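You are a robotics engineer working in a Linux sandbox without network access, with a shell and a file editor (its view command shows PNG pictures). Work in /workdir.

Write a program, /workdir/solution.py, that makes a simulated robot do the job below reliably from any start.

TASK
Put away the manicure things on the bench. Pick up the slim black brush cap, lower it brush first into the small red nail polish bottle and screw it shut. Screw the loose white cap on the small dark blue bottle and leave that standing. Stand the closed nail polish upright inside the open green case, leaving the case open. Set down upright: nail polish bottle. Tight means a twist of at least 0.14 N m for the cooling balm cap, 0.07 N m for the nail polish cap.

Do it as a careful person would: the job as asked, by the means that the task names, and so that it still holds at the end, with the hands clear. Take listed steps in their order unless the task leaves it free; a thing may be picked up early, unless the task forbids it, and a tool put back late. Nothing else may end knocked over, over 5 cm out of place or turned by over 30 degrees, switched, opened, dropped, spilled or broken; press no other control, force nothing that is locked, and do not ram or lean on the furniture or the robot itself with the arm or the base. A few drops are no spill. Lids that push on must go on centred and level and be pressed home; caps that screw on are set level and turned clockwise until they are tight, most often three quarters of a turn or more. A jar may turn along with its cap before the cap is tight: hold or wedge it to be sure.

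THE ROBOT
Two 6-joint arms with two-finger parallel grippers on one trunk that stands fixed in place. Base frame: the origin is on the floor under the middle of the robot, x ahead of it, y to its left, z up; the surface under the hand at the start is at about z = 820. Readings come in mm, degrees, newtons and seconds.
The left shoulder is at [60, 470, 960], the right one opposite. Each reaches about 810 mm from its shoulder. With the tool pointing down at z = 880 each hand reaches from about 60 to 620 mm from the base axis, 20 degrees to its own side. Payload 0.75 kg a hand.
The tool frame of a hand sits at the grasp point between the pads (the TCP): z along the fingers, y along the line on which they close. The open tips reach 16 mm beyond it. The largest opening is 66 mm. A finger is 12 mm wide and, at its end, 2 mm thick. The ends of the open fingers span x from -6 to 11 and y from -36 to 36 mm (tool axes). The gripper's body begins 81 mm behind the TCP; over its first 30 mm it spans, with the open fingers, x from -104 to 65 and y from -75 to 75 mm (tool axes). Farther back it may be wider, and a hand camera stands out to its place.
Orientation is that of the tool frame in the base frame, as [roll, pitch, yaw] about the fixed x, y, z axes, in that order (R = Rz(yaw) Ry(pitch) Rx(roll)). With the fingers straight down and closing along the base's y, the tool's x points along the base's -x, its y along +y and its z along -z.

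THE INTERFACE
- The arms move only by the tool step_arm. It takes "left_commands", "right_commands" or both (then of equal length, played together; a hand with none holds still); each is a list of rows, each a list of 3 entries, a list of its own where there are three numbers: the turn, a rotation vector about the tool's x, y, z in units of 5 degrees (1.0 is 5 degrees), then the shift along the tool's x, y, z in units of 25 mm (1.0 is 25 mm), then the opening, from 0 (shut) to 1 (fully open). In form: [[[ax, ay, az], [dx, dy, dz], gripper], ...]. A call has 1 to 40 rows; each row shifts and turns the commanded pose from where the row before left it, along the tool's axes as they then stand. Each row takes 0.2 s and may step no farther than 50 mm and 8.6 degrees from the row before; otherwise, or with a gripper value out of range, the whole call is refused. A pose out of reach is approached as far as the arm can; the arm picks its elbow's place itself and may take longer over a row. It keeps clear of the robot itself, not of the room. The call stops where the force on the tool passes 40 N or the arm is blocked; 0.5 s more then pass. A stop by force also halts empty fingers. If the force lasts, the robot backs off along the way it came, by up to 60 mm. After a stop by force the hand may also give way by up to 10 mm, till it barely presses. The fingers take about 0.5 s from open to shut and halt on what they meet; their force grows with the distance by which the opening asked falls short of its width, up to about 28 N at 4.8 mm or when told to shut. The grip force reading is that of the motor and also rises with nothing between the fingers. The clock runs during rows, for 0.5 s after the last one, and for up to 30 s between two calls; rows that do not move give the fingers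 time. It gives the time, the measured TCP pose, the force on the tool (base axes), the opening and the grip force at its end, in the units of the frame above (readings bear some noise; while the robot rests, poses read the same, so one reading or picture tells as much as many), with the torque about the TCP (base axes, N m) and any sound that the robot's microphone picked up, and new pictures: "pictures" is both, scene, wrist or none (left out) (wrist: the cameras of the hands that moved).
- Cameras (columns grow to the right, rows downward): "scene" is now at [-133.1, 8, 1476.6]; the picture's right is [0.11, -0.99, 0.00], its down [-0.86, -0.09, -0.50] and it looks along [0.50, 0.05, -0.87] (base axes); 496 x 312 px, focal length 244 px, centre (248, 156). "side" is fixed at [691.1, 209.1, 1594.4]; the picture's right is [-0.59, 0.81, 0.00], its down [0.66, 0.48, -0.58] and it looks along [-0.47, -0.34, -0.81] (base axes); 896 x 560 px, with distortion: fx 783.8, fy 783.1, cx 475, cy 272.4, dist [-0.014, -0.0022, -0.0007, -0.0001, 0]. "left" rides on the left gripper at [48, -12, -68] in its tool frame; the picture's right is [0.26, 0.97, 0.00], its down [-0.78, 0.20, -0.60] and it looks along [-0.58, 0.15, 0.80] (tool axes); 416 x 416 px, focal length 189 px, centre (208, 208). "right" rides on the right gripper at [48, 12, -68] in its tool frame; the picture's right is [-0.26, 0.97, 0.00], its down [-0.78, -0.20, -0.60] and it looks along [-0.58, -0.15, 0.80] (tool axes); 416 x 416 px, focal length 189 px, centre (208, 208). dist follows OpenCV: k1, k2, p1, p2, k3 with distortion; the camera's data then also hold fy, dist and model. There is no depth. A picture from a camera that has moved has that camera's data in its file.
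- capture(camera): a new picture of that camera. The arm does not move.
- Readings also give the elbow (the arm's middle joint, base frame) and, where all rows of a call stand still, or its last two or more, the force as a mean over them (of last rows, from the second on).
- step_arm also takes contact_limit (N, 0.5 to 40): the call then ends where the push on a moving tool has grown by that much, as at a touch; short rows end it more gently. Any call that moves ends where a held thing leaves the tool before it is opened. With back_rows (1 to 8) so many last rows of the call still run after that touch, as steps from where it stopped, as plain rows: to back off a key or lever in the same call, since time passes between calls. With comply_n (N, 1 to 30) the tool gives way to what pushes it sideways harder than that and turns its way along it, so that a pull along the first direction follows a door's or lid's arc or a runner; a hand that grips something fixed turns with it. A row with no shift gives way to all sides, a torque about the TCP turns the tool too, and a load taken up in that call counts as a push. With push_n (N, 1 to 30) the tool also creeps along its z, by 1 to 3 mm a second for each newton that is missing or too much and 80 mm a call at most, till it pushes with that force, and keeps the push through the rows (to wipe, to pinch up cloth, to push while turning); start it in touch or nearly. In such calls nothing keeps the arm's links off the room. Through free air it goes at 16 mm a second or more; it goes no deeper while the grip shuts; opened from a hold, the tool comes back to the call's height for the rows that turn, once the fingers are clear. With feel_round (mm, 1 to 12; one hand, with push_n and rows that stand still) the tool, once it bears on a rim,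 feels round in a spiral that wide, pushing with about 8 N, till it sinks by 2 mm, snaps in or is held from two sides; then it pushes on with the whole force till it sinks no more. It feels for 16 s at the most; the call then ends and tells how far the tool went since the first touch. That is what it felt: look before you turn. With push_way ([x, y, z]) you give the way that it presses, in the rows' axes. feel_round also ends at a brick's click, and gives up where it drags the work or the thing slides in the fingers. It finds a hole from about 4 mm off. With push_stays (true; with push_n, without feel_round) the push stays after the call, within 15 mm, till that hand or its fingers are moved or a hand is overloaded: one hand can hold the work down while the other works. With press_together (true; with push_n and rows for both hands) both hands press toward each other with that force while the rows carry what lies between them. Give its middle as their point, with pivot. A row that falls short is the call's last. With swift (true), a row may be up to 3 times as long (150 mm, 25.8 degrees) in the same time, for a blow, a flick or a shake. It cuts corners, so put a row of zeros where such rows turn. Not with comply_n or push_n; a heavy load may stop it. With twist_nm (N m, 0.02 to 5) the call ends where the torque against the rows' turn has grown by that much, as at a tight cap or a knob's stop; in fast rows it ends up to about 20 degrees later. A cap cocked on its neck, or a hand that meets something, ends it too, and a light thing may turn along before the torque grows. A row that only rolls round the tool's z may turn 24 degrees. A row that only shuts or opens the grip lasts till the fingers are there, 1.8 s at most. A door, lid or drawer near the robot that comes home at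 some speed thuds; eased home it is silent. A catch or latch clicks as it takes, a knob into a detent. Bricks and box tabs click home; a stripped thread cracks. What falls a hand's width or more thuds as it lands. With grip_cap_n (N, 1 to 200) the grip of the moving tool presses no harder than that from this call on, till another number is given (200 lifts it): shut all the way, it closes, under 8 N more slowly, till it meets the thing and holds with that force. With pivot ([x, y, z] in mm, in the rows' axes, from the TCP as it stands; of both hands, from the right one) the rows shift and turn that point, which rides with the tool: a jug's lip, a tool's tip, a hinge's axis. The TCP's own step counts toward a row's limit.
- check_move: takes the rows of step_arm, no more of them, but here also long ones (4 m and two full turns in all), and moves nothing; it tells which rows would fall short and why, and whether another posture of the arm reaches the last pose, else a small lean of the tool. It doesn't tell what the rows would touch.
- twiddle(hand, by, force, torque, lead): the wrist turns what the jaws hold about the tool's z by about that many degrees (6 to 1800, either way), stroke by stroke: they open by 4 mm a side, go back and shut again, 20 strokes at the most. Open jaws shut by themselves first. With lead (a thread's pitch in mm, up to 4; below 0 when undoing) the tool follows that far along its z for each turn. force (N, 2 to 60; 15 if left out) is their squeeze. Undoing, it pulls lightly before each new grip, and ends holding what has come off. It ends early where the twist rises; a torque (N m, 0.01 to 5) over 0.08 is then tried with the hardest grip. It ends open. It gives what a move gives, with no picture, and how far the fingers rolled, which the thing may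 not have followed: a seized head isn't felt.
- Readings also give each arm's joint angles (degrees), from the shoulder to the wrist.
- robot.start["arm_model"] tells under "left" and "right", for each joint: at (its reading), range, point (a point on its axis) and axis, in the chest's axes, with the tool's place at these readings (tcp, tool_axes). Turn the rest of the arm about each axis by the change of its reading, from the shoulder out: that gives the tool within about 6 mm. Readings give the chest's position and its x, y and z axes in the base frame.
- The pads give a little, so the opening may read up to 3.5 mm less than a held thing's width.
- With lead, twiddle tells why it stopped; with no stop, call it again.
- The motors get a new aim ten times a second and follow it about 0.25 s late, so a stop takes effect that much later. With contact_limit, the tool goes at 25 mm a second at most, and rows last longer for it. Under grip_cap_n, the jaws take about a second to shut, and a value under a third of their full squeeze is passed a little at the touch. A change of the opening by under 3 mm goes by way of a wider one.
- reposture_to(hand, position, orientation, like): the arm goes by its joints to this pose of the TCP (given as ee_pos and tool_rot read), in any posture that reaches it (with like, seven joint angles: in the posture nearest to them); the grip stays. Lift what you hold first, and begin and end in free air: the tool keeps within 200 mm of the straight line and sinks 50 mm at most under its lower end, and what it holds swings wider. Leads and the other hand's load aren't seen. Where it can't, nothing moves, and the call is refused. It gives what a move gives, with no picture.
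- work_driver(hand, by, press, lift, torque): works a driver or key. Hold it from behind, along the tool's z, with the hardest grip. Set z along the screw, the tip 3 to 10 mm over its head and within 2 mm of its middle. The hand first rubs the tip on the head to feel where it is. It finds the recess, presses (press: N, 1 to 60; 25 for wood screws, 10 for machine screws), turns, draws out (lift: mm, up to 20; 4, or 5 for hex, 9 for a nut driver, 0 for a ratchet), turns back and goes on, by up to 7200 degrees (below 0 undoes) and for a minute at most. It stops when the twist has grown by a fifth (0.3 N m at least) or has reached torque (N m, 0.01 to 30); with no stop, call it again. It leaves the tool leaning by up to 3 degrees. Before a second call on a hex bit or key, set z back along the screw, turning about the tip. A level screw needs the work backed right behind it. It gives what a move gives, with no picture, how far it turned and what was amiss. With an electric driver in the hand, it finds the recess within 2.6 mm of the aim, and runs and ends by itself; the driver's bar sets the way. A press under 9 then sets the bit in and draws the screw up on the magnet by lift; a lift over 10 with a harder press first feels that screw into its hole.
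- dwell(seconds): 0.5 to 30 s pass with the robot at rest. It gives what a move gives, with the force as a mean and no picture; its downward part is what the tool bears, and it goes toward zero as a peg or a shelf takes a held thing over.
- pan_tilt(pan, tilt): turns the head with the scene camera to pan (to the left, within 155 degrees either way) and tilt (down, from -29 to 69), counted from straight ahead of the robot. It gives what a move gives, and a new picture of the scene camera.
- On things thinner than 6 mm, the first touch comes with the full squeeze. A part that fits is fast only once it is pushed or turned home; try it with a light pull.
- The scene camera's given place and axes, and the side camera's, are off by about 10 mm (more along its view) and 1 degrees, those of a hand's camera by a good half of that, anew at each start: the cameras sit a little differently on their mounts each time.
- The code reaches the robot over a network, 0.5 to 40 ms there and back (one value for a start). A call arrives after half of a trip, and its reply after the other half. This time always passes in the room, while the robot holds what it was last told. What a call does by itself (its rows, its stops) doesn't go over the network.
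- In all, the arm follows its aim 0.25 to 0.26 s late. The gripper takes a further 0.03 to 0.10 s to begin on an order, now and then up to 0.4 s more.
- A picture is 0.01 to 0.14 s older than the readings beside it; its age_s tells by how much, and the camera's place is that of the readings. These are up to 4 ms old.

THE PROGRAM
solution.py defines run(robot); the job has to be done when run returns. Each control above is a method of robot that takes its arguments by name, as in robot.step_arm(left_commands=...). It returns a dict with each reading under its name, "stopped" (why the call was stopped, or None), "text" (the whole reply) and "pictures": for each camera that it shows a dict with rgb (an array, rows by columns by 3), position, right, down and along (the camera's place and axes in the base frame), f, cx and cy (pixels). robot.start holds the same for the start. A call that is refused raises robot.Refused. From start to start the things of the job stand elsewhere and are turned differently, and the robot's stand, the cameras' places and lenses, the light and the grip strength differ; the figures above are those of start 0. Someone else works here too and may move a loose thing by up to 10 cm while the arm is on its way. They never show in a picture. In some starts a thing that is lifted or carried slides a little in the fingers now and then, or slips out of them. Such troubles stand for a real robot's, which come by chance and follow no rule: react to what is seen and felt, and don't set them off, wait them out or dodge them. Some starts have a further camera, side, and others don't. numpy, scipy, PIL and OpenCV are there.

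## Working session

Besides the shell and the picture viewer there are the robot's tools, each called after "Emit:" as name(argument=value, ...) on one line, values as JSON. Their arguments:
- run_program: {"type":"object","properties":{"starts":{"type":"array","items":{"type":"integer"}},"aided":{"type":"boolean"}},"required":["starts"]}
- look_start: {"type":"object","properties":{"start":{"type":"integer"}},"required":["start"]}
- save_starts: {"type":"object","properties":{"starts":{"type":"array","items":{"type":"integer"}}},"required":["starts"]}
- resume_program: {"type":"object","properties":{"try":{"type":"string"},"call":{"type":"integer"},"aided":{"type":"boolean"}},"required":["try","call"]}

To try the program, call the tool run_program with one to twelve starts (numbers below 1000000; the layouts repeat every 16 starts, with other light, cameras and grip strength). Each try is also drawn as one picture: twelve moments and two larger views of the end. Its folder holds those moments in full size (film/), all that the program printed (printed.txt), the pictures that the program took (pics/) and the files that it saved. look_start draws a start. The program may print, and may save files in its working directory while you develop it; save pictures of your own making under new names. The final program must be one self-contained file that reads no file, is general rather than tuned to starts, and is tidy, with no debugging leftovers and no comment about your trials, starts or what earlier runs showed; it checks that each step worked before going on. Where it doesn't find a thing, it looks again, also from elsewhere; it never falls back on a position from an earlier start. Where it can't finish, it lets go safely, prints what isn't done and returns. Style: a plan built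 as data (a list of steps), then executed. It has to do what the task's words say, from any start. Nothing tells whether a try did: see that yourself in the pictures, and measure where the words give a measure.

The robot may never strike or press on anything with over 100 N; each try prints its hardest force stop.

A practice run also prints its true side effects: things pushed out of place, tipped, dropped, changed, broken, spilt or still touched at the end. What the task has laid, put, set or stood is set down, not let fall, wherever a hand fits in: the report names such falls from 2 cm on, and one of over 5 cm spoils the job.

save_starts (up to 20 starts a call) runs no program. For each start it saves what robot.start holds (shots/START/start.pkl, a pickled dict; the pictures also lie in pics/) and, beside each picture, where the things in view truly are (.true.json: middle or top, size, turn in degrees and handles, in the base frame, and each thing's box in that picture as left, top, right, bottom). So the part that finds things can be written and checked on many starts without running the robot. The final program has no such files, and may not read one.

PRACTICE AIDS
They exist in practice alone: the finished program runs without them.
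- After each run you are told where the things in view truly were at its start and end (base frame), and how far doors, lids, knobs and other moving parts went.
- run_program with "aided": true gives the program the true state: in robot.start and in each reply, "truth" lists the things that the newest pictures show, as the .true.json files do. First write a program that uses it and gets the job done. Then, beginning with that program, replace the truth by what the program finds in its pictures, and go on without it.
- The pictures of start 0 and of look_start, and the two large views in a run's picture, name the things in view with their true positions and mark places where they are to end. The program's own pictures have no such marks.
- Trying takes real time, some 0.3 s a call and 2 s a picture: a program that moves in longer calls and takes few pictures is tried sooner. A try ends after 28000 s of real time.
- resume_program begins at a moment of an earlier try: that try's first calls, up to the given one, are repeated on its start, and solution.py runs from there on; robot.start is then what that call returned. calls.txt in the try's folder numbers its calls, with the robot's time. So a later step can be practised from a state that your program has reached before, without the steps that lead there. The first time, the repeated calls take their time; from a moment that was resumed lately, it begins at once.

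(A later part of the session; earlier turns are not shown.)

```bash
cd /workdir; ls; wc -l src/*.py; ls dev; ls -d runs/* 2>/dev/null | tail -20
```

```text
__pycache__
dev
pics
runs
shots
solution.py
src
start0
v
  149 src/a_geom.py
  219 src/b_robot.py
  270 src/c_calib.py
  184 src/d_shapes.py
   92 src/e_search.py
   63 src/f_space.py
  261 src/g_world.py
  300 src/h_hands.py
  363 src/i_job.py
   53 src/j_plan.py
 1954 total
__pycache__
a1.py
a10.py
a11.py
a12.py
a13.py
a14.py
a15.py
a16.py
a17.py
a18.py
a19.py
a2.py
a20.py
a21.py
a22.py
a23.py
a24.py
a25.py
a26.py
a27.py
a28.py
a29.py
a3.py
a30.py
a31.py
a32.py
a33.py
a34.py
a35.py
a36.py
a37.py
a38.py
a39.py
a4.py
a40.py
a41.py
a42.py
a43.py
a44.py
a45.py
a46.py
a47.py
a48.py
a49.py
a5.py
a50.py
a51.py
a52.py
a53.py
a54.py
a6.py
a7.py
a8.py
a9.py
ba.py
base.py
brief.sh
brush.pkl
cal0.pkl
cal10.pkl
cal12.pkl
cal14.pkl
cal6.pkl
drop.py
drop2.py
drop3.py
e1.py
e10.py
e11.py
e12.py
e13.py
e14.py
e15.py
e16.py
e17.py
e18.py
e2.py
e3.py
e4.py
e5.py
e6.py
e7.py
e8.py
e9.py
he.pkl
he4.pkl
id0.pkl
id1.pkl
id2.pkl
lib.py
mk.sh
old_d_shapes.py
s0_air.pkl
s0_blue.pkl
s0_cal.pkl
s0_in.pkl
s0_over.pkl
show.sh
src_032
src_040
sub.py
sum.sh
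trace.py
truth.py
white.pkl
x.py
runs/037_start62
runs/038_start63
runs/039_start64
runs/039_start65
runs/039_start66
runs/039_start67
runs/040_start68
runs/040_start69
runs/040_start70
runs/040_start71
runs/040_start72
runs/040_start73
runs/040_start74
runs/040_start75
runs/041_start76
runs/041_start77
runs/041_start78
runs/041_start79
runs/041_start80
runs/041_start81
```

```bash
cd /workdir; cat src/a_geom.py src/b_robot.py
```

```text
import collections
import contextlib
import copy
import itertools

import cv2
import numpy as np
from scipy.ndimage import map_coordinates
from scipy.spatial import cKDTree
from scipy.spatial.transform import Rotation

HANDS = ("left", "right")
UP = np.array([0.0, 0.0, 1.0])
DOWN = np.diag([-1.0, 1.0, -1.0])


class Trouble(Exception):
    """A step did not work out."""


# ------------------------------------------------------------------ geometry

def turn(vector):
    """Rotation matrix of a rotation vector in degrees."""
    return cv2.Rodrigues(np.radians(np.asarray(vector, float)))[0]


def turn_of(matrix):
    return Rotation.from_matrix(matrix).as_rotvec(degrees=True)


def yaw(angle):
    return turn([0, 0, angle])


def norm(vector):
    return float(np.linalg.norm(vector))


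def unit(vector):
    return np.asarray(vector, float) / (norm(vector) + 1e-12)


def wrap(angle, period=360.0):
    return (angle + period / 2) % period - period / 2


def bearing(vector):
    return float(np.degrees(np.arctan2(vector[1], vector[0])))


def angle_between(a, b):
    return float(np.degrees(np.arctan2(norm(np.cross(a, b)), np.dot(a, b))))


def swing(a, b):
    """The shortest rotation that takes direction a to direction b."""
    return turn(unit(np.cross(a, b)) * angle_between(a, b))


class Pose:
    """A rigid transform: place p in mm and axes R."""

    def __init__(self, p=(0, 0, 0), R=None):
        self.p = np.array(p, float)
        self.R = np.eye(3) if R is None else np.array(R, float)

    def __matmul__(self, other):
        return Pose(self.p + self.R @ other.p, self.R @ other.R)

    def __call__(self, points):
        return np.asarray(points, float) @ self.R.T + self.p

    def inverse(self):
        return Pose(-self.R.T @ self.p, self.R.T)

    def shifted(self, shift):
        return Pose(self.p + shift, self.R)

    def backed(self, distance):
        return self.shifted(-distance * self.R[:, 2])

    def toward(self, other, part):
        return Pose(self.p + part * (other.p - self.p),
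                    self.R @ turn(part * turn_of(self.R.T @ other.R)))


def least_squares(residuals, x, spread, rounds=4, scale=2.0, centre=None):
    """Robust Gauss-Newton fit with a Gaussian prior; gives the fit and its covariance."""
    x = np.array(x, float)
    spread = np.asarray(spread, float)
    centre = x.copy() if centre is None else centre
    for _ in range(rounds):
        r = residuals(x)
        J = np.stack([(residuals(x + 1e-3 * e) - r) / 1e-3 for e in np.eye(len(x))], 1)
        w = 1 / (1 + (r / scale) ** 2)
        H = J.T @ (J * w[:, None]) + np.diag(spread ** -2)
        x = x - np.linalg.solve(H, J.T @ (w * r) + (x - centre) / spread ** 2)
    return x, np.linalg.inv(H)


# ---------------------------------------------------------------- kinematics

class Chain:
    """The six joints of one arm: waist, shoulder, elbow and a spherical wrist."""

    def __init__(self, model, chest):
        used = [j for j, axis in enumerate(model["axis"]) if norm(axis) > 0.5]
        self.used = used
        points = np.array(model["point"])[used] + chest
        self.limits = np.array(model["range"])[used]
        self.shoulder = points[1]
        self.upper = norm(points[2] - points[1])
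        self.fore = norm(points[4] - points[2])
        self.hand = norm(np.array(model["tcp"]) + chest - points[4])
        self.sense = np.sign(model["axis"][used[0]][2])
        rise = (points[2] - points[1])[2] / self.upper
        ahead = np.cross(model["axis"][used[1]], UP) @ (points[2] - points[1])
        self.crook = np.sign(ahead) * np.degrees(np.arccos(rise)) - model["at"][used[1]]

    def links(self, q):
        """The elbow's place, the wrist's place and the tool's pose at joint angles q."""
        s = self.sense
        R = yaw(s * q[0])
        elbow = self.shoulder + R @ turn([0, q[1] + self.crook, 0])[:, 2] * self.upper
        R = R @ turn([0, q[1] + q[2], 0])
        wrist = elbow + R[:, 2] * self.fore
        R = R @ yaw(s * q[3]) @ turn([0, q[4], 0]) @ yaw(s * q[5])
        return elbow, wrist, Pose(wrist + R[:, 2] * self.hand, R)

    def forward(self, q):
        return self.links(q)[2]

    def stretch(self, pose):
        """How far the wrist is from the arm's full stretch, in mm."""
        return self.upper + self.fore - norm(pose.p - pose.R[:, 2] * self.hand - self.shoulder)

    def inverse(self, pose):
        """Joint angles for a pose, elbow up and wrist bent down."""
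        d = pose.p - pose.R[:, 2] * self.hand - self.shoulder
        a, b, c = self.upper, self.fore, min(norm(d), self.upper + self.fore - 0.01)
        heading = bearing(d)
        bend = np.degrees(np.arccos(np.clip((c * c - a * a - b * b) / (2 * a * b), -1, 1)))
        lean = angle_between(d, UP) - np.degrees(np.arcsin(b * np.sin(np.radians(bend)) / c))
        W = (yaw(heading) @ turn([0, lean + bend, 0])).T @ pose.R
        s = self.sense
        return np.array([s * heading, lean - self.crook, bend + self.crook,
                         s * bearing(W[:, 2]), angle_between(W[:, 2], UP),
                         s * bearing([-W[2, 0], W[2, 1]])])


# ----------------------------------------------------------------- the robot

FULL_OPEN = 66.0
BLOCKED = 10.0  # the cost from which a pose or a way counts as impossible
ROLL_END = 166.0
JOINT_LAG = np.array([0.09, 0.72, 0.29, 0.08, 0.18, 0.15])  # degrees lost to friction
JOINT_FINE = np.array([0.06, 0.06, 0.1, 0.04, 0.04, 0.4])  # degrees not worth a move


def camera_pose(picture):
    axes = np.c_[picture["right"], picture["down"], picture["along"]]
    return Pose(picture["position"], Rotation.from_matrix(axes).as_matrix())


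class Arm:
    """One arm with its calibration: joint offsets, sag and the hand camera's mount."""

    def __init__(self, hand, start):
        self.hand = hand
        self.side = 1.0 if hand == "left" else -1.0
        self.chain = Chain(start["arm_model"][hand], np.round(start["chest position"]))
        self.errors = np.zeros(len(CALIBRATION_SPREAD))
        self.read(start)
        self.slack, self.unmet = np.zeros(6), np.zeros(6)
        self.grip = self.width
        self.mount = self.chain.forward(self.q).inverse() @ camera_pose(start["pictures"][hand])

    def read(self, reply):
        axes = Rotation.from_euler("xyz", reply[self.hand + "_tool_rot"], degrees=True)
        self.q = self.chain.inverse(Pose(reply[self.hand + "_ee_pos"], axes.as_matrix()))
        self.width = reply[self.hand + "_width"]
        self.force = np.array(reply.get(self.hand + "_mean force", reply[self.hand + "_force"]))
        self.moment = np.array(reply[self.hand + "_moment"])

    def offsets(self, q, errors=None):
        """What has to be added to the read joint angles q to get the true ones."""
        e = self.errors if errors is None else errors
        fore, hand = np.sin(np.radians([q[1] + q[2], q[1] + q[2] + q[4]]))
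        bracket = np.radians(q[5])
        sag = [0, e[12] * np.sin(np.radians(q[1])), e[13] * (fore - 1),
               e[14] * np.sin(bracket), e[15] * hand + e[16] * np.cos(bracket), 0]
        return e[:6] + sag

    def tool_at(self, q, errors=None):
        return self.chain.forward(q + self.offsets(q, errors))

    def eye(self, errors=None):
        """The camera's pose in the tool frame."""
        e = self.errors if errors is None else errors
        return Pose(self.mount.p + e[6:9], turn(e[9:12]) @ self.mount.R)

    @property
    def pose(self):
        return self.tool_at(self.q)

    @property
    def aim(self):
        """The joint angles that the motors are pulling toward."""
        return self.q + self.slack

    @property
    def roll(self):
        """How far the last joint has turned clockwise."""
        return self.chain.sense * self.q[5]

    @property
    def torque(self):
        """The last motor's clockwise torque, friction included."""
        return -self.moment @ self.chain.forward(self.q).R[:, 2]

    def holds(self, grip):
        return self.grip == 0 and self.width > 0.45 * grip.width

    def joints_for(self, pose):
        """The joint readings at which the tool truly has this pose."""
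        q = self.chain.inverse(pose)
        q = q - self.offsets(q - self.errors[:6])
        q[5] = wrap(q[5])
        return q

    def strain(self, pose):
        """How awkward a pose is for the arm: near 0 if easy, BLOCKED or more if out of reach."""
        spare = self.chain.stretch(pose)
        if not 10 < spare < 400:
            return BLOCKED
        q = self.joints_for(pose)
        low, high = self.chain.limits.T
        if q[4] < 16 or abs(q[3]) > 90 or np.any((q < low + 4) | (q > high - 4)):
            return BLOCKED
        return (max(0, 35 - spare) / 25) ** 2 + 0.4 * (q[3] / 60) ** 2 + (max(0, 35 - q[4]) / 25) ** 2

    def reaches(self, pose):
        return self.strain(pose) < BLOCKED

    def heading(self, place):
        return bearing(np.asarray(place)[:2] - self.chain.shoulder[:2])

    def facing(self, place, lean=0.0, roll=0.0, swerve=0.0):
        """A pose at a place, fingers down, leaning away from the shoulder and rolled clockwise."""
        return Pose(place, yaw(self.heading(place) + swerve) @ turn([0, -lean, 0]) @ DOWN @ yaw(roll))

    def path(self, q, speed, start=None):
        """Joint aims along a straight line from the present aim to q, one for each row."""
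        start = self.aim if start is None else start
        plain = np.array([1, 1, 1, 1, 1, 0])
        a, b = self.chain.forward(start * plain), self.chain.forward(q * plain)
        swung, rolled = norm(turn_of(a.R.T @ b.R)), abs(q[5] - start[5])
        rows = int(max(norm(b.p - a.p) / (0.2 * speed), (swung + rolled) / 8.0)) + 1
        aims = []
        for part in np.arange(1, rows + 1) / rows:
            roll = self.chain.sense * (start[5] + part * (q[5] - start[5]))
            aims.append(self.chain.inverse(a.toward(b, part) @ Pose(R=yaw(roll))))
        return aims

    def path_to(self, q, speed, start=None):
        """Joint aims that end at the readings q, allowing for each joint's friction."""
        way = q - (self.q if start is None else start)
        kept = self.aim if start is None else q
        return self.path(np.where(abs(way) > JOINT_FINE, q + JOINT_LAG * np.sign(way), kept), speed, start)

    def rows(self, aims):
        """Rows for step_arm that pass through these aims, and the slack that they leave in the joints."""
        rows, last, q = [], self.chain.forward(self.aim), self.q
        for aim in aims:
            pose = self.chain.forward(aim)
            step = last.inverse() @ pose
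            rows.append([list(turn_of(step.R) / 5), list(step.p / 25),
                         float(np.clip(self.grip / FULL_OPEN, 0, 1))])
            last, q = pose, np.clip(q, aim - JOINT_LAG, aim + JOINT_LAG)
        return rows, aims[-1] - q


class Rig:
    """Both arms, moved in true coordinates."""

    def __init__(self, robot):
        self.robot = robot
        self.arms = [Arm(hand, robot.start) for hand in HANDS]

    def other(self, arm):
        return self.arms[arm is self.arms[0]]

    def play(self, paths, rest=0, **options):
        """Play joint aims for one or both arms."""
        length = max(len(aims) for aims in paths.values()) + rest
        plays = {arm: arm.rows(aims + [aims[-1]] * (length - len(aims))) for arm, aims in paths.items()}
        for first in range(0, length, 40):
            commands = {arm.hand + "_commands": rows[first:first + 40] for arm, (rows, _) in plays.items()}
            try:
                reply = self.robot.step_arm(**commands, **options)
            except self.robot.Refused as refusal:
                raise Trouble(f"a move was refused: {refusal}")
            for arm in self.arms:
                arm.read(reply)
            for arm, (_, slack) in plays.items():
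                arm.slack = slack * (not reply["stopped"])
            if reply["stopped"]:
                raise Trouble("a move was " + reply["stopped"])
        for arm, aims in paths.items():
            arm.unmet = arm.unmet + aims[-1] - arm.aim

    @contextlib.contextmanager
    def touching(self, arm):
        """For moves that end in a touch: what the arm could not follow is then taken back, so that it won't press."""
        arm.unmet = np.zeros(6)
        yield
        aims = arm.path(arm.aim, 120, start=arm.aim + arm.unmet)
        arm.slack, slack = arm.slack + arm.unmet, arm.slack
        self.play({arm: aims})
        arm.slack = slack

    def move(self, goals, speed=120.0, rest=1):
        """Move in a straight line to {arm: pose}."""
        self.play({arm: arm.path_to(arm.joints_for(pose), speed) for arm, pose in goals.items()}, rest)

    def shift(self, arm, shift, point=(0, 0, 0), level=False, speed=40.0):
        """Shift a point of the tool without turning the aim; if level, the height is left to itself."""
        aim, goal, step = arm.chain.forward(arm.aim), arm.pose(point) + shift, np.zeros(3)
        for _ in range(25):
            q = arm.chain.inverse(aim.shifted(step))
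            reached = arm.tool_at(np.clip(arm.q, q - JOINT_LAG, q + JOINT_LAG))
            step += 0.7 * (goal - reached(point)) * [1, 1, not level]
        self.play({arm: arm.path(arm.chain.inverse(aim.shifted(step)), speed)})

    def settle(self, arm, pose, within=0.6, height=1.2, point=(0, 0, 0), speed=50.0, tries=9):
        """Move until a point of the tool lies so near to where the pose puts it, across and in height."""
        bearing_up = arm.force[2]
        for n in range(tries):
            off, askew = pose(point) - arm.pose(point), norm(turn_of(arm.pose.R.T @ pose.R))
            if norm(off) > 40 or askew > (1.2 if n < 2 else 3.0):
                self.move({arm: pose}, speed)
            elif norm(off[:2]) > within or abs(off[2]) > height:
                self.shift(arm, off, point, level=abs(off[2]) < height, speed=speed)
            else:
                return
            if arm.force[2] > max(bearing_up, 0) + 24:
                self.shift(arm, UP * 6)
                raise Trouble("the hand met something")

    def twist(self, arm, degrees, rest=1, **options):
        """Roll the tool clockwise."""
        rolls = np.linspace(0, degrees, int(degrees / 8) + 2)[1:]
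        self.play({arm: [arm.aim + [0, 0, 0, 0, 0, arm.chain.sense * roll] for roll in rolls]}, rest, **options)

    def pause(self, arm):
        self.play({arm: [arm.aim]}, 3)

    def set_grip(self, arm, width):
        arm.grip = width
        self.pause(arm)

    def look(self, arm):
        """A view from a hand's camera, whose place also tells how the arm has crept since its last move."""
        picture, aim = self.robot.capture(camera=arm.hand)["pictures"][arm.hand], arm.aim
        arm.q = arm.chain.inverse(camera_pose(picture) @ arm.mount.inverse())
        arm.slack = aim - arm.q
        return View(arm, picture)
```

```bash
cd /workdir; cat src/c_calib.py src/d_shapes.py
```

```text
# --------------------------------------------------- pictures and calibration

# Joint offsets, camera place, camera turn and sag terms: how far each may be off.
CALIBRATION_SPREAD = np.array([1.2, 0.7, 0.7, 3, 2, 4] + [5] * 3 + [0.5] * 3 + [0.3, 0.2, 0.06, 0.2, 0.06])
BENCH_ABOUT = 820.0

# The straight edges of a finger's outline near its tip: x, y beyond the half opening, z.
FINGER_EDGES = np.array([[[13.0, 12.26, -8.46], [8.09, 1.98, 15.54]],
                         [[6.5, 0.17, 15.54], [-1.72, 0.14, 15.54]],
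                         [[-1.72, 0.14, 15.54], [-14.51, 3.63, -20.46]]])
FINGER_BODY = np.array([[8.1, 0, 15.6], [8.1, 2, 15.6], [-1.8, 0, 15.6], [-1.8, 2, 15.6],
                        [17.5, 21.5, -30], [17.5, 4.5, -30], [-18, 4.5, -30], [-18, 21.5, -30],
                        [22, 32, -50], [22, 6.5, -50], [-22, 6.5, -50], [-22, 32, -50]])


def finger(points, side, width):
    return (points + [0, width / 2, 0]) * [1, side, 1]


def sample(image, pixels):
    return map_coordinates(image, [pixels[..., 1], pixels[..., 0]], order=1, mode="nearest")


def find_edges(image, pixels, normals, reach, either_way=False):
    """Along each normal, the nearby place where the image rises most, and that rise."""
    t = np.arange(-reach - 2, reach + 2.01, 0.25)
    values = sample(image, pixels[:, None] + t[:, None] * normals[:, None])
    rise, t = values[:, 8:] - values[:, :-8], t[4:-4]
    rise = abs(rise) if either_way else rise
    best = np.argmax((rise * (1 - 0.3 * abs(t) / reach))[:, 4:-4], 1) + 4
    peak = rise[np.arange(len(pixels)), best]
    weight = np.maximum(rise - 0.5 * peak[:, None], 0) * (abs(np.arange(len(t)) - best[:, None]) <= 7)
    offset = (weight * t).sum(1) / (weight.sum(1) + 1e-9)
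    return pixels + normals * offset[:, None], peak


class View:
    """A picture of a hand camera, balanced so that the bench is white."""

    def __init__(self, arm, picture):
        self.arm, self.q, self.width = arm, arm.q.copy(), arm.width
        self.f = picture["f"]
        self.centre = np.array([picture["cx"], picture["cy"]]) - 0.5
        rgb = np.asarray(picture["rgb"], np.float32)
        self.size = np.array(rgb.shape[1::-1])
        upper = rgb[:rgb.shape[0] // 2].reshape(-1, 3)
        light = upper[upper.mean(1) >= np.percentile(upper.mean(1), 50)]
        self.rgb = rgb / np.median(light, 0)
        self.grey = self.rgb.mean(2)
        self.smooth = cv2.GaussianBlur(self.rgb, (0, 0), 0.8)
        self.tint = np.ptp(self.smooth, axis=2) / (self.grey + 1e-3)
        self.rough = cv2.morphologyEx(self.smooth.mean(2), cv2.MORPH_GRADIENT, np.ones((3, 3)))
        self.bench = (self.grey > 0.45) & (self.tint < 0.2)
        self.glare = np.float32(rgb.min(2) > 249)
        self.update()

    def update(self):
        self.tool = self.arm.tool_at(self.q)
        self.camera = self.tool @ self.arm.eye()
        self.hidden = self.cover([self.tool(finger(FINGER_BODY, side, self.width)) for side in (-1, 1)])
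        self.cues, self.masks = {}, {}

    def cue(self, tone):
        if tone not in self.cues:
            self.cues[tone] = tone.cue(*cv2.split(self.rgb))
        return self.cues[tone]

    def tinted(self, tone):
        if tone not in self.masks:
            self.masks[tone] = tone.test(*cv2.split(self.smooth)) & ~self.hidden
        return self.masks[tone]

    def blobs(self, tone):
        """The pixels that speak for a thing of this tone; a white one is lighter than the bench around it."""
        if not tone.either_way:
            return np.float32(self.tinted(tone))
        blue = self.smooth[..., 2]
        around = cv2.medianBlur(np.uint8(np.clip(blue * 160, 0, 255)), 51) / 160
        return np.float32(self.tinted(tone) * (around > 0.7) * np.clip((blue - around - 0.03) / 0.06, 0, 1))

    def project(self, points, camera=None):
        camera = camera or self.camera
        local = (np.asarray(points) - camera.p) @ camera.R
        return local[..., :2] / np.maximum(local[..., 2:], 1.0) * self.f + self.centre

    def on_level(self, pixels, z, camera=None):
        """Where the rays through these pixels meet the level z."""
        camera = camera or self.camera
        flat = (np.asarray(pixels) - self.centre) / self.f
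        rays = np.concatenate([flat, np.ones(flat.shape[:-1] + (1,))], -1) @ camera.R.T
        return camera.p + rays * (z - camera.p[2]) / np.minimum(rays[..., 2:], -1e-3)

    def inside(self, pixels, margin=2):
        return np.all((pixels > margin) & (pixels < self.size - 1 - margin), -1)

    def shows(self, pixels):
        """Which pixels lie in the picture and clear of the fingers."""
        shown = self.inside(pixels, 4)
        shown[shown] = ~self.hidden[tuple(np.round(pixels[shown]).astype(int).T[::-1])]
        return shown

    def sees(self, point):
        return angle_between(point - self.camera.p, self.camera.R[:, 2]) < 56

    def cover(self, clouds):
        """Mask of what some convex clouds of points hide."""
        mask = np.zeros(self.grey.shape, np.uint8)
        for cloud in clouds:
            if np.min((cloud - self.camera.p) @ self.camera.R[:, 2]) > 5:
                cv2.fillConvexPoly(mask, cv2.convexHull(np.int32(np.round(self.project(cloud)))), 1)
        return cv2.dilate(mask, np.ones((5, 5), np.uint8)) > 0

    def behind(self, clouds):
        """This view with more of it counted as hidden."""
        view = copy.copy(self)
        view.hidden, view.masks = self.hidden | self.cover(clouds), {}
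        return view

    def from_above(self, images, corner, shape, z, step=1.0):
        """Resample images on a level grid; the last result marks the cells that are seen well."""
        x, y = np.meshgrid(corner[0] + step * np.arange(shape[1]), corner[1] + step * np.arange(shape[0]))
        pixels = self.project(np.stack([x, y, np.full_like(x, z)], -1)).astype(np.float32)
        steep = np.hypot(x - self.camera.p[0], y - self.camera.p[1]) < 1.5 * (self.camera.p[2] - z)
        maps = [cv2.remap(np.float32(image), pixels[..., 0], pixels[..., 1], cv2.INTER_LINEAR)
                for image in images]
        return maps + [steep & self.inside(pixels)]


class Grain:
    """The grain of the bench top as one view shows it, at 1 mm a cell."""

    SIZE = 420

    def __init__(self, view, z):
        self.view, self.z = view, z
        self.corner = np.round(view.on_level(view.centre * [1, 0.62], z)[:2]) - self.SIZE // 2
        clean = cv2.erode(np.uint8(view.bench), np.ones((7, 7), np.uint8))
        shade, clean, seen = view.from_above([np.log(view.rgb[..., 1:].mean(2) + 0.02), clean],
                                             self.corner, (self.SIZE,) * 2, z)
        self.valid = np.float32((clean > 0.99) & seen)
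        fine, coarse = (cv2.GaussianBlur(shade * self.valid, (0, 0), s)
                        / (cv2.GaussianBlur(self.valid, (0, 0), s) + 1e-6) for s in (1.2, 4.0))
        self.image = np.clip((fine - coarse) * self.valid, -0.04, 0.04)

    def match(self, other, search, half=16):
        """Pixels of the two views that show the same spots of the bench, or None."""
        dx, dy = (self.corner - other.corner).astype(int)
        wide, found = half + search, []
        for y, x in itertools.product(range(half, self.SIZE - half, 22), repeat=2):
            u, v = x + dx, y + dy
            if min(u, v) < wide or max(u, v) >= self.SIZE - wide:
                continue
            patch = np.s_[y - half:y + half + 1, x - half:x + half + 1]
            if (self.valid[patch].mean() < 0.9
                    or other.valid[v - half:v + half + 1, u - half:u + half + 1].mean() < 0.75):
                continue
            score = cv2.matchTemplate(other.image[v - wide:v + wide + 1, u - wide:u + wide + 1],
                                      self.image[patch], cv2.TM_CCOEFF_NORMED)
            _, best, _, (i, j) = cv2.minMaxLoc(score)
            if best < 0.6 or not (0 < i < 2 * search and 0 < j < 2 * search):
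                continue
            s = score[j - 1:j + 2, i - 1:i + 2].astype(float)
            mixed = (s[2, 2] + s[0, 0] - s[0, 2] - s[2, 0]) / 4
            curve = [[s[1, 2] + s[1, 0] - 2 * best, mixed], [mixed, s[2, 1] + s[0, 1] - 2 * best]]
            if np.linalg.det(curve) > 1e-9:
                fine = -np.linalg.solve(curve, [s[1, 2] - s[1, 0], s[2, 1] - s[0, 1]]) / 2
                found.append([x, y, x + i - search + fine[0], y + j - search + fine[1]])
        if len(found) < 8:
            return None
        found = np.array(found) + np.tile(self.corner, 2)
        _, good = cv2.findHomography(found[:, :2], found[:, 2:], cv2.RANSAC, 1.2)
        if good is None or good.sum() < 8:
            return None
        found = found[good.ravel() > 0]
        z = np.full(len(found), self.z)
        return self.view.project(np.c_[found[:, :2], z]), other.view.project(np.c_[found[:, 2:], z])


def finger_outline(view, eye):
    """Points on the fingers' straight edges (tool frame), their pixels and outward normals."""
    points, normals = [], []
    for side in (-1, 1):
        for a, b in finger(FINGER_EDGES, side, view.width):
            along = unit(np.diff(view.project([a, b], eye), axis=0)[0])
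            parts = np.linspace(0.15, 0.85, 5 if a[2] == b[2] else 10)
            points += [a + part * (b - a) for part in parts]
            normals += [-side * np.array([along[1], -along[0]])] * len(parts)
    return np.array(points), view.project(points, eye), np.array(normals)


class Calibration:
    """Fits both arms' errors and the bench's height to the bench's grain and the fingers' outlines."""

    def __init__(self, arms):
        self.arms = arms
        self.z = BENCH_ABOUT
        self.views, self.matches, self.outlines = [], [], []

    def find_mount(self, arm, views):
        """Place the camera on its hand from pictures of the open, empty fingers."""
        def contrast(shift):
            eye = Pose(arm.mount.p + shift, arm.mount.R)
            total = 0.0
            for view, (points, _, normals) in zip(views, outlines):
                pixels = view.project(points, eye)
                total += np.sum(np.minimum(sample(view.grey, pixels + 3 * normals), 0.6)
                                - np.minimum(sample(view.grey, pixels - 3 * normals), 0.6))
            return total

        outlines = [finger_outline(view, arm.mount) for view in views]
        grid = itertools.product(np.arange(-15, 16, 2.0), np.arange(-14, 15, 2.0), range(-15, 16, 5))
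        arm.errors[6:9] = max(grid, key=contrast)
        for reach in (5, 3, 2):
            edges = [self.finger_edges(view, reach) for view in views]
            arm.errors, _ = least_squares(
                lambda e: np.concatenate([self.finger_misfit(edge, e) for edge in edges]),
                arm.errors, CALIBRATION_SPREAD, centre=np.zeros_like(arm.errors))
        self.outlines += edges

    @staticmethod
    def finger_edges(view, reach):
        points, pixels, normals = finger_outline(view, view.arm.eye())
        found, rise = find_edges(view.grey, pixels, normals, reach)
        good = (rise > 0.25) & (sample(view.grey, found - 2 * normals) < 0.4)
        return view, points[good], found[good], normals[good]

    @staticmethod
    def finger_misfit(edge, errors):
        view, points, found, normals = edge
        return np.sum((view.project(points, view.arm.eye(errors)) - found) * normals, 1) / 0.5

    def add(self, views, searches=(4,)):
        """Match new views with the nearest others and fit everything anew."""
        older, kept = list(self.views), list(self.matches)
        self.views += views
        for search in searches:
            for view in views:
                view.update()
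            spots = np.array([v.on_level(v.centre * [1, 0.6], self.z) for v in self.views])
            pairs = set()
            for i in range(len(older), len(self.views)):
                order = [j for j in np.argsort(np.linalg.norm(spots - spots[i], axis=1)) if j != i]
                across = [j for j in order if self.views[j].arm is not self.views[i].arm]
                pairs |= {(min(i, j), max(i, j)) for j in order[:4] + across[:1]}
            grains = {i: Grain(self.views[i], self.z) for i in set(itertools.chain(*pairs))}
            found = [(self.views[i], self.views[j], grains[i].match(grains[j], search)) for i, j in pairs]
            self.matches = kept + [match for match in found if match[2]]
            self.fit(scale=2.0 if search < 10 else 6.0, rounds=3 if search < 10 else 7)

    def fit(self, scale, rounds):
        n = len(CALIBRATION_SPREAD)

        def misfit(x):
            errors = {arm: x[k * n:(k + 1) * n] for k, arm in enumerate(self.arms)}
            eyes = {arm: arm.eye(e) for arm, e in errors.items()}
            cameras = {v: v.arm.tool_at(v.q, errors[v.arm]) @ eyes[v.arm] for v in self.views}
            parts = [(b.project(a.on_level(in_a, x[-1], cameras[a]), cameras[b]) - in_b).ravel() / 1.5
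                     for a, b, (in_a, in_b) in self.matches]
            return np.concatenate(parts + [self.finger_misfit(e, errors[e[0].arm]) for e in self.outlines])

        x = np.concatenate([arm.errors for arm in self.arms] + [[self.z]])
        x, _ = least_squares(misfit, x, np.r_[CALIBRATION_SPREAD, CALIBRATION_SPREAD, 3.0], rounds, scale,
                             centre=np.r_[np.zeros(2 * n), BENCH_ABOUT])
        for k, arm in enumerate(self.arms):
            arm.errors = x[k * n:(k + 1) * n]
        self.z = x[-1]
        for view in self.views:
            view.update()


# -------------------------------------------------------- shapes of the things

# A colour: a test for its pixels, a value that rises across its outline, and the least such rise.
Tone = collections.namedtuple("Tone", "test cue weakest either_way", defaults=[False])

RED = Tone(lambda r, g, b: (r > 1.7 * g + 0.03) & (r > 1.45 * b), lambda r, g, b: g - r, 0.05)
BLUE = Tone(lambda r, g, b: (b > 1.22 * r + 0.02) & (b > 1.12 * g) & (r < 0.7),
            lambda r, g, b: np.minimum(r, b), 0.1)
GREEN = Tone(lambda r, g, b: (g > 1.07 * r) & (g > 1.14 * b) & (r > 0.88 * b),
             lambda r, g, b: (r + b) / 2 - g, 0.05)
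BLACK = Tone(lambda r, g, b: (r + g + b < 1.0) & (abs(r - b) < 0.09) & (abs(r - g) < 0.06),
             lambda r, g, b: (r + g + b) / 3, 0.12)
WHITE = Tone(lambda r, g, b: (g > 0.3) & (abs(r - g) < 0.15 * g) & (b > 0.88 * g) & (b < 1.3 * g),
             lambda r, g, b: (r + g + b) / 3, 0.05, either_way=True)
HOLE = Tone(None, lambda r, g, b: r, 0.12)

CIRCLE = np.array([[np.cos(a), np.sin(a)] for a in np.arange(32) * np.pi / 16])


def subdivide(points, step=4.0):
    """The same polyline with its points at most a step apart."""
    points = np.asarray(points, float)
    pieces = [np.linspace(a, b, int(norm(b - a) / step) + 1, endpoint=False)
              for a, b in zip(points, points[1:])]
    return np.vstack(pieces + [points[-1:]])


def sweep(loop, *profile):
    """The surface made by a loop that is scaled and raised as the (scale, z) pairs tell."""
    size = np.abs(loop).max()
    return np.vstack([np.c_[loop * radius / size, np.full(len(loop), z)]
                      for radius, z in subdivide(np.array(profile) * [size, 1])])


def cushion(half, bulge):
    """A square whose sides bulge outward."""
    t = np.linspace(-1, 1, 9)[:-1]
    side = np.c_[half - bulge * t * t, (half - bulge) * t]
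    return np.vstack([side @ yaw(angle)[:2, :2].T for angle in (0, 90, 180, 270)])


def rounded(a, b, radius):
    """A rectangle with half sides a and b and round corners."""
    loop = radius * CIRCLE + np.sign(CIRCLE[np.arange(32) // 8 * 8 + 4]) * [a - radius, b - radius]
    return subdivide(np.r_[loop, loop[:1]], 5.0)[:-1]


class Shape:
    """A form that stands on z = 0: convex parts and upward rims, each a pair of points and tone.

    It looks the same after a turn by its period, in degrees; that of a round one is 1.
    Glossy sides mirror the bench when seen from above; then only the first part's crown shows.
    """

    def __init__(self, parts, rims=(), period=1, crown=None):
        self.parts, self.rims, self.period = list(parts), list(rims), period
        self.crown = crown or self.parts[0]
        self.points = np.vstack([points for points, _ in parts])
        self.height = self.points[:, 2].max()
        self.radius = np.abs(self.points[:, :2]).max()
        self.middle = UP * self.height / 2

    def topped(self, cap, z):
        """This shape with a cap whose foot is at the height z."""
        def raised(items):
            return [(points + UP * z, tone) for points, tone in items]
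        return Shape(self.parts + raised(cap.parts), raised(cap.rims), self.period, self.crown)


SQUARE, OBLONG = cushion(13.1, 2.4), rounded(49.7, 34, 17)
LID_HINGE = Pose([0, 34, 37.7], turn([-120, 0, 0])) @ Pose([0, -34, 0])
POLISH = Shape([(sweep(SQUARE, (0.92, 0), (1, 2), (1, 31), (0.86, 33), (0.3, 35.5)), RED)],
               [(sweep(SQUARE, (0.3, 35.5)), HOLE)], period=90)
BRUSH = Shape([(sweep(CIRCLE, (7.3, 28.3), (7.3, 58.2), (6.2, 59.7)), BLACK),
               (sweep(CIRCLE[::4], (1.5, 0), (1.7, 9)), RED)])
BALM = Shape([(sweep(CIRCLE, (15.3, 0), (15.7, 2), (15.8, 34.5), (9.6, 45.6)), BLUE),
              (sweep(CIRCLE, (8.4, 50.4), (8.4, 67.8)), BLUE)],
             crown=(sweep(CIRCLE, (15.8, 34.5), (9.6, 45.6)), BLUE))
BALM_CAP = Shape([(sweep(CIRCLE, (11.45, 0), (11.45, 17.4)), WHITE)], [(sweep(CIRCLE, (11.45, 17.4)), WHITE)])
CASE = Shape([(sweep(OBLONG, (1, 0), (1, 35.7)), GREEN),
              (LID_HINGE(sweep(OBLONG, (1, -1.3), (1, 2.3), (0.05, 2.3))), GREEN)], period=360)


# --------------------------------------------------- fitting shapes to pictures

class Sighting:
    """How a shape at a pose should look in a view, and the edges found along that outline."""

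    def __init__(self, shape, pose, view, reach):
        self.view, self.tried, self.hulls = view, 0, []
        eye = pose.inverse()(view.camera.p)
        core = shape.crown if angle_between(eye - shape.middle, UP) < 31 else shape.parts[0]
        rims = [(points, tone) for points, tone in shape.rims if points[0, 2] < eye[2] - 10]
        for points, tone in [core] + shape.parts[1:] + rims:
            pixels = np.float32(view.project(pose(points)))
            order = cv2.convexHull(pixels, returnPoints=False).ravel()
            self.hulls.append((points[order], pixels[order], tone))
        del self.hulls[len(self.hulls) * int(view.sees(pose(shape.middle))):]
        self.parts = self.hulls[:len(shape.parts)]
        found = [[np.zeros((0, n))] for n in (3, 2, 2)]
        for k, (corners, pixels, tone) in enumerate(self.hulls):
            points, normals = self.along(corners, pixels)
            spots = view.project(pose(points))
            keep = view.shows(spots)
            if tone.either_way:
                keep &= sample(view.glare, spots + 3 * normals) < 0.5
            for j, (_, other, _) in enumerate(self.parts):
                if j != k < len(self.parts):
                    keep &= [cv2.pointPolygonTest(other, spot, True) < -1.5 for spot in spots.tolist()]
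            if keep.any():
                edges, rise = find_edges(view.cue(tone), spots[keep], normals[keep], reach, tone.either_way)
                for column, values in zip(found, (points[keep], edges, normals[keep])):
                    column.append(values[rise > tone.weakest])
                self.tried += keep.sum()
        self.points, self.edges, self.normals = map(np.vstack, found)

    @staticmethod
    def along(corners, pixels):
        """Points about two pixels apart along a hull, and its outward normals there."""
        steps = np.roll(pixels, -1, 0) - pixels
        lengths = np.linalg.norm(steps, axis=1) + 1e-6
        ends = np.r_[0, np.cumsum(lengths)]
        at = np.linspace(0.1, ends[-1], int(np.clip(ends[-1] / 2, 8, 90)), endpoint=False)
        i = np.clip(np.searchsorted(ends, at) - 1, 0, len(steps) - 1)
        part = ((at - ends[i]) / lengths[i])[:, None]
        points = corners[i] + part * (np.roll(corners, -1, 0)[i] - corners[i])
        return points, steps[i][:, ::-1] * [1, -1] / lengths[i][:, None]

    def misfit(self, pose):
        return np.sum((self.view.project(pose(self.points)) - self.edges) * self.normals, 1)

    def colour_share(self):
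        """How much of what lies inside the outline has the shape's colours."""
        right, whole = np.zeros((2,) + self.view.grey.shape, bool)
        for _, pixels, tone in self.parts:
            inside = cv2.fillConvexPoly(np.zeros(whole.shape, np.uint8), np.int32(np.round(pixels)), 1) > 0
            whole |= inside & ~self.view.hidden
            right |= inside & self.view.tinted(tone)
        return right.sum() / (whole.sum() + 1)


def fit_shape(shape, views, pose, spread, reaches=(6, 3, 2), axes=np.eye(3)):
    """Fit a shape's pose to its outline in some views, and score how well they bear it out (0 to 1).

    The spread tells how far it may shift along and turn about the given axes.
    """
    spread = np.array(spread, float)
    if shape.period == 1:
        spread[3:] *= abs(pose.R[:, 2] @ axes) < 0.95
    free, middle = np.flatnonzero(spread), pose(shape.middle)

    def posed(x):
        change = np.zeros(6)
        change[free] = x
        R = turn(axes @ change[3:]) @ pose.R
        return Pose(middle + axes @ change[:3] - R @ shape.middle, R)

    def misfit(x):
        at = posed(x)
        return np.concatenate([sighting.misfit(at) for sighting in sightings]) / 0.6

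    x = np.zeros(len(free))
    for reach in reaches:
        sightings = [Sighting(shape, posed(x), view, reach) for view in views]
        if sum(len(sighting.points) for sighting in sightings) < 10:
            return pose, 0.0
        x, _ = least_squares(misfit, x, spread[free], 3, scale=reach / 2, centre=np.zeros(len(free)))
    scores = sorted((np.sum(abs(s.misfit(posed(x))) < 1) / max(s.tried, 24) * min(1, s.colour_share() / 0.45),
                     min(s.tried, 60)) for s in sightings if s.tried)
    values, weights = np.transpose(scores[len(scores) // 3:])
    return posed(x), float(values @ weights / weights.sum())


def best_fit(shape, views, starts, spread, axes=np.eye(3), tie=0.03):
    """The best of the fits from several starting poses; an earlier start wins a near tie."""
    fits = [fit_shape(shape, views, start, spread, (7, 4, 2), axes) for start in starts]
    top = max(score for _, score in fits)
    return next(fit for fit in fits if fit[1] >= top - tie)


def better(*fits):
    return max(fits, key=lambda fit: fit[1])
```

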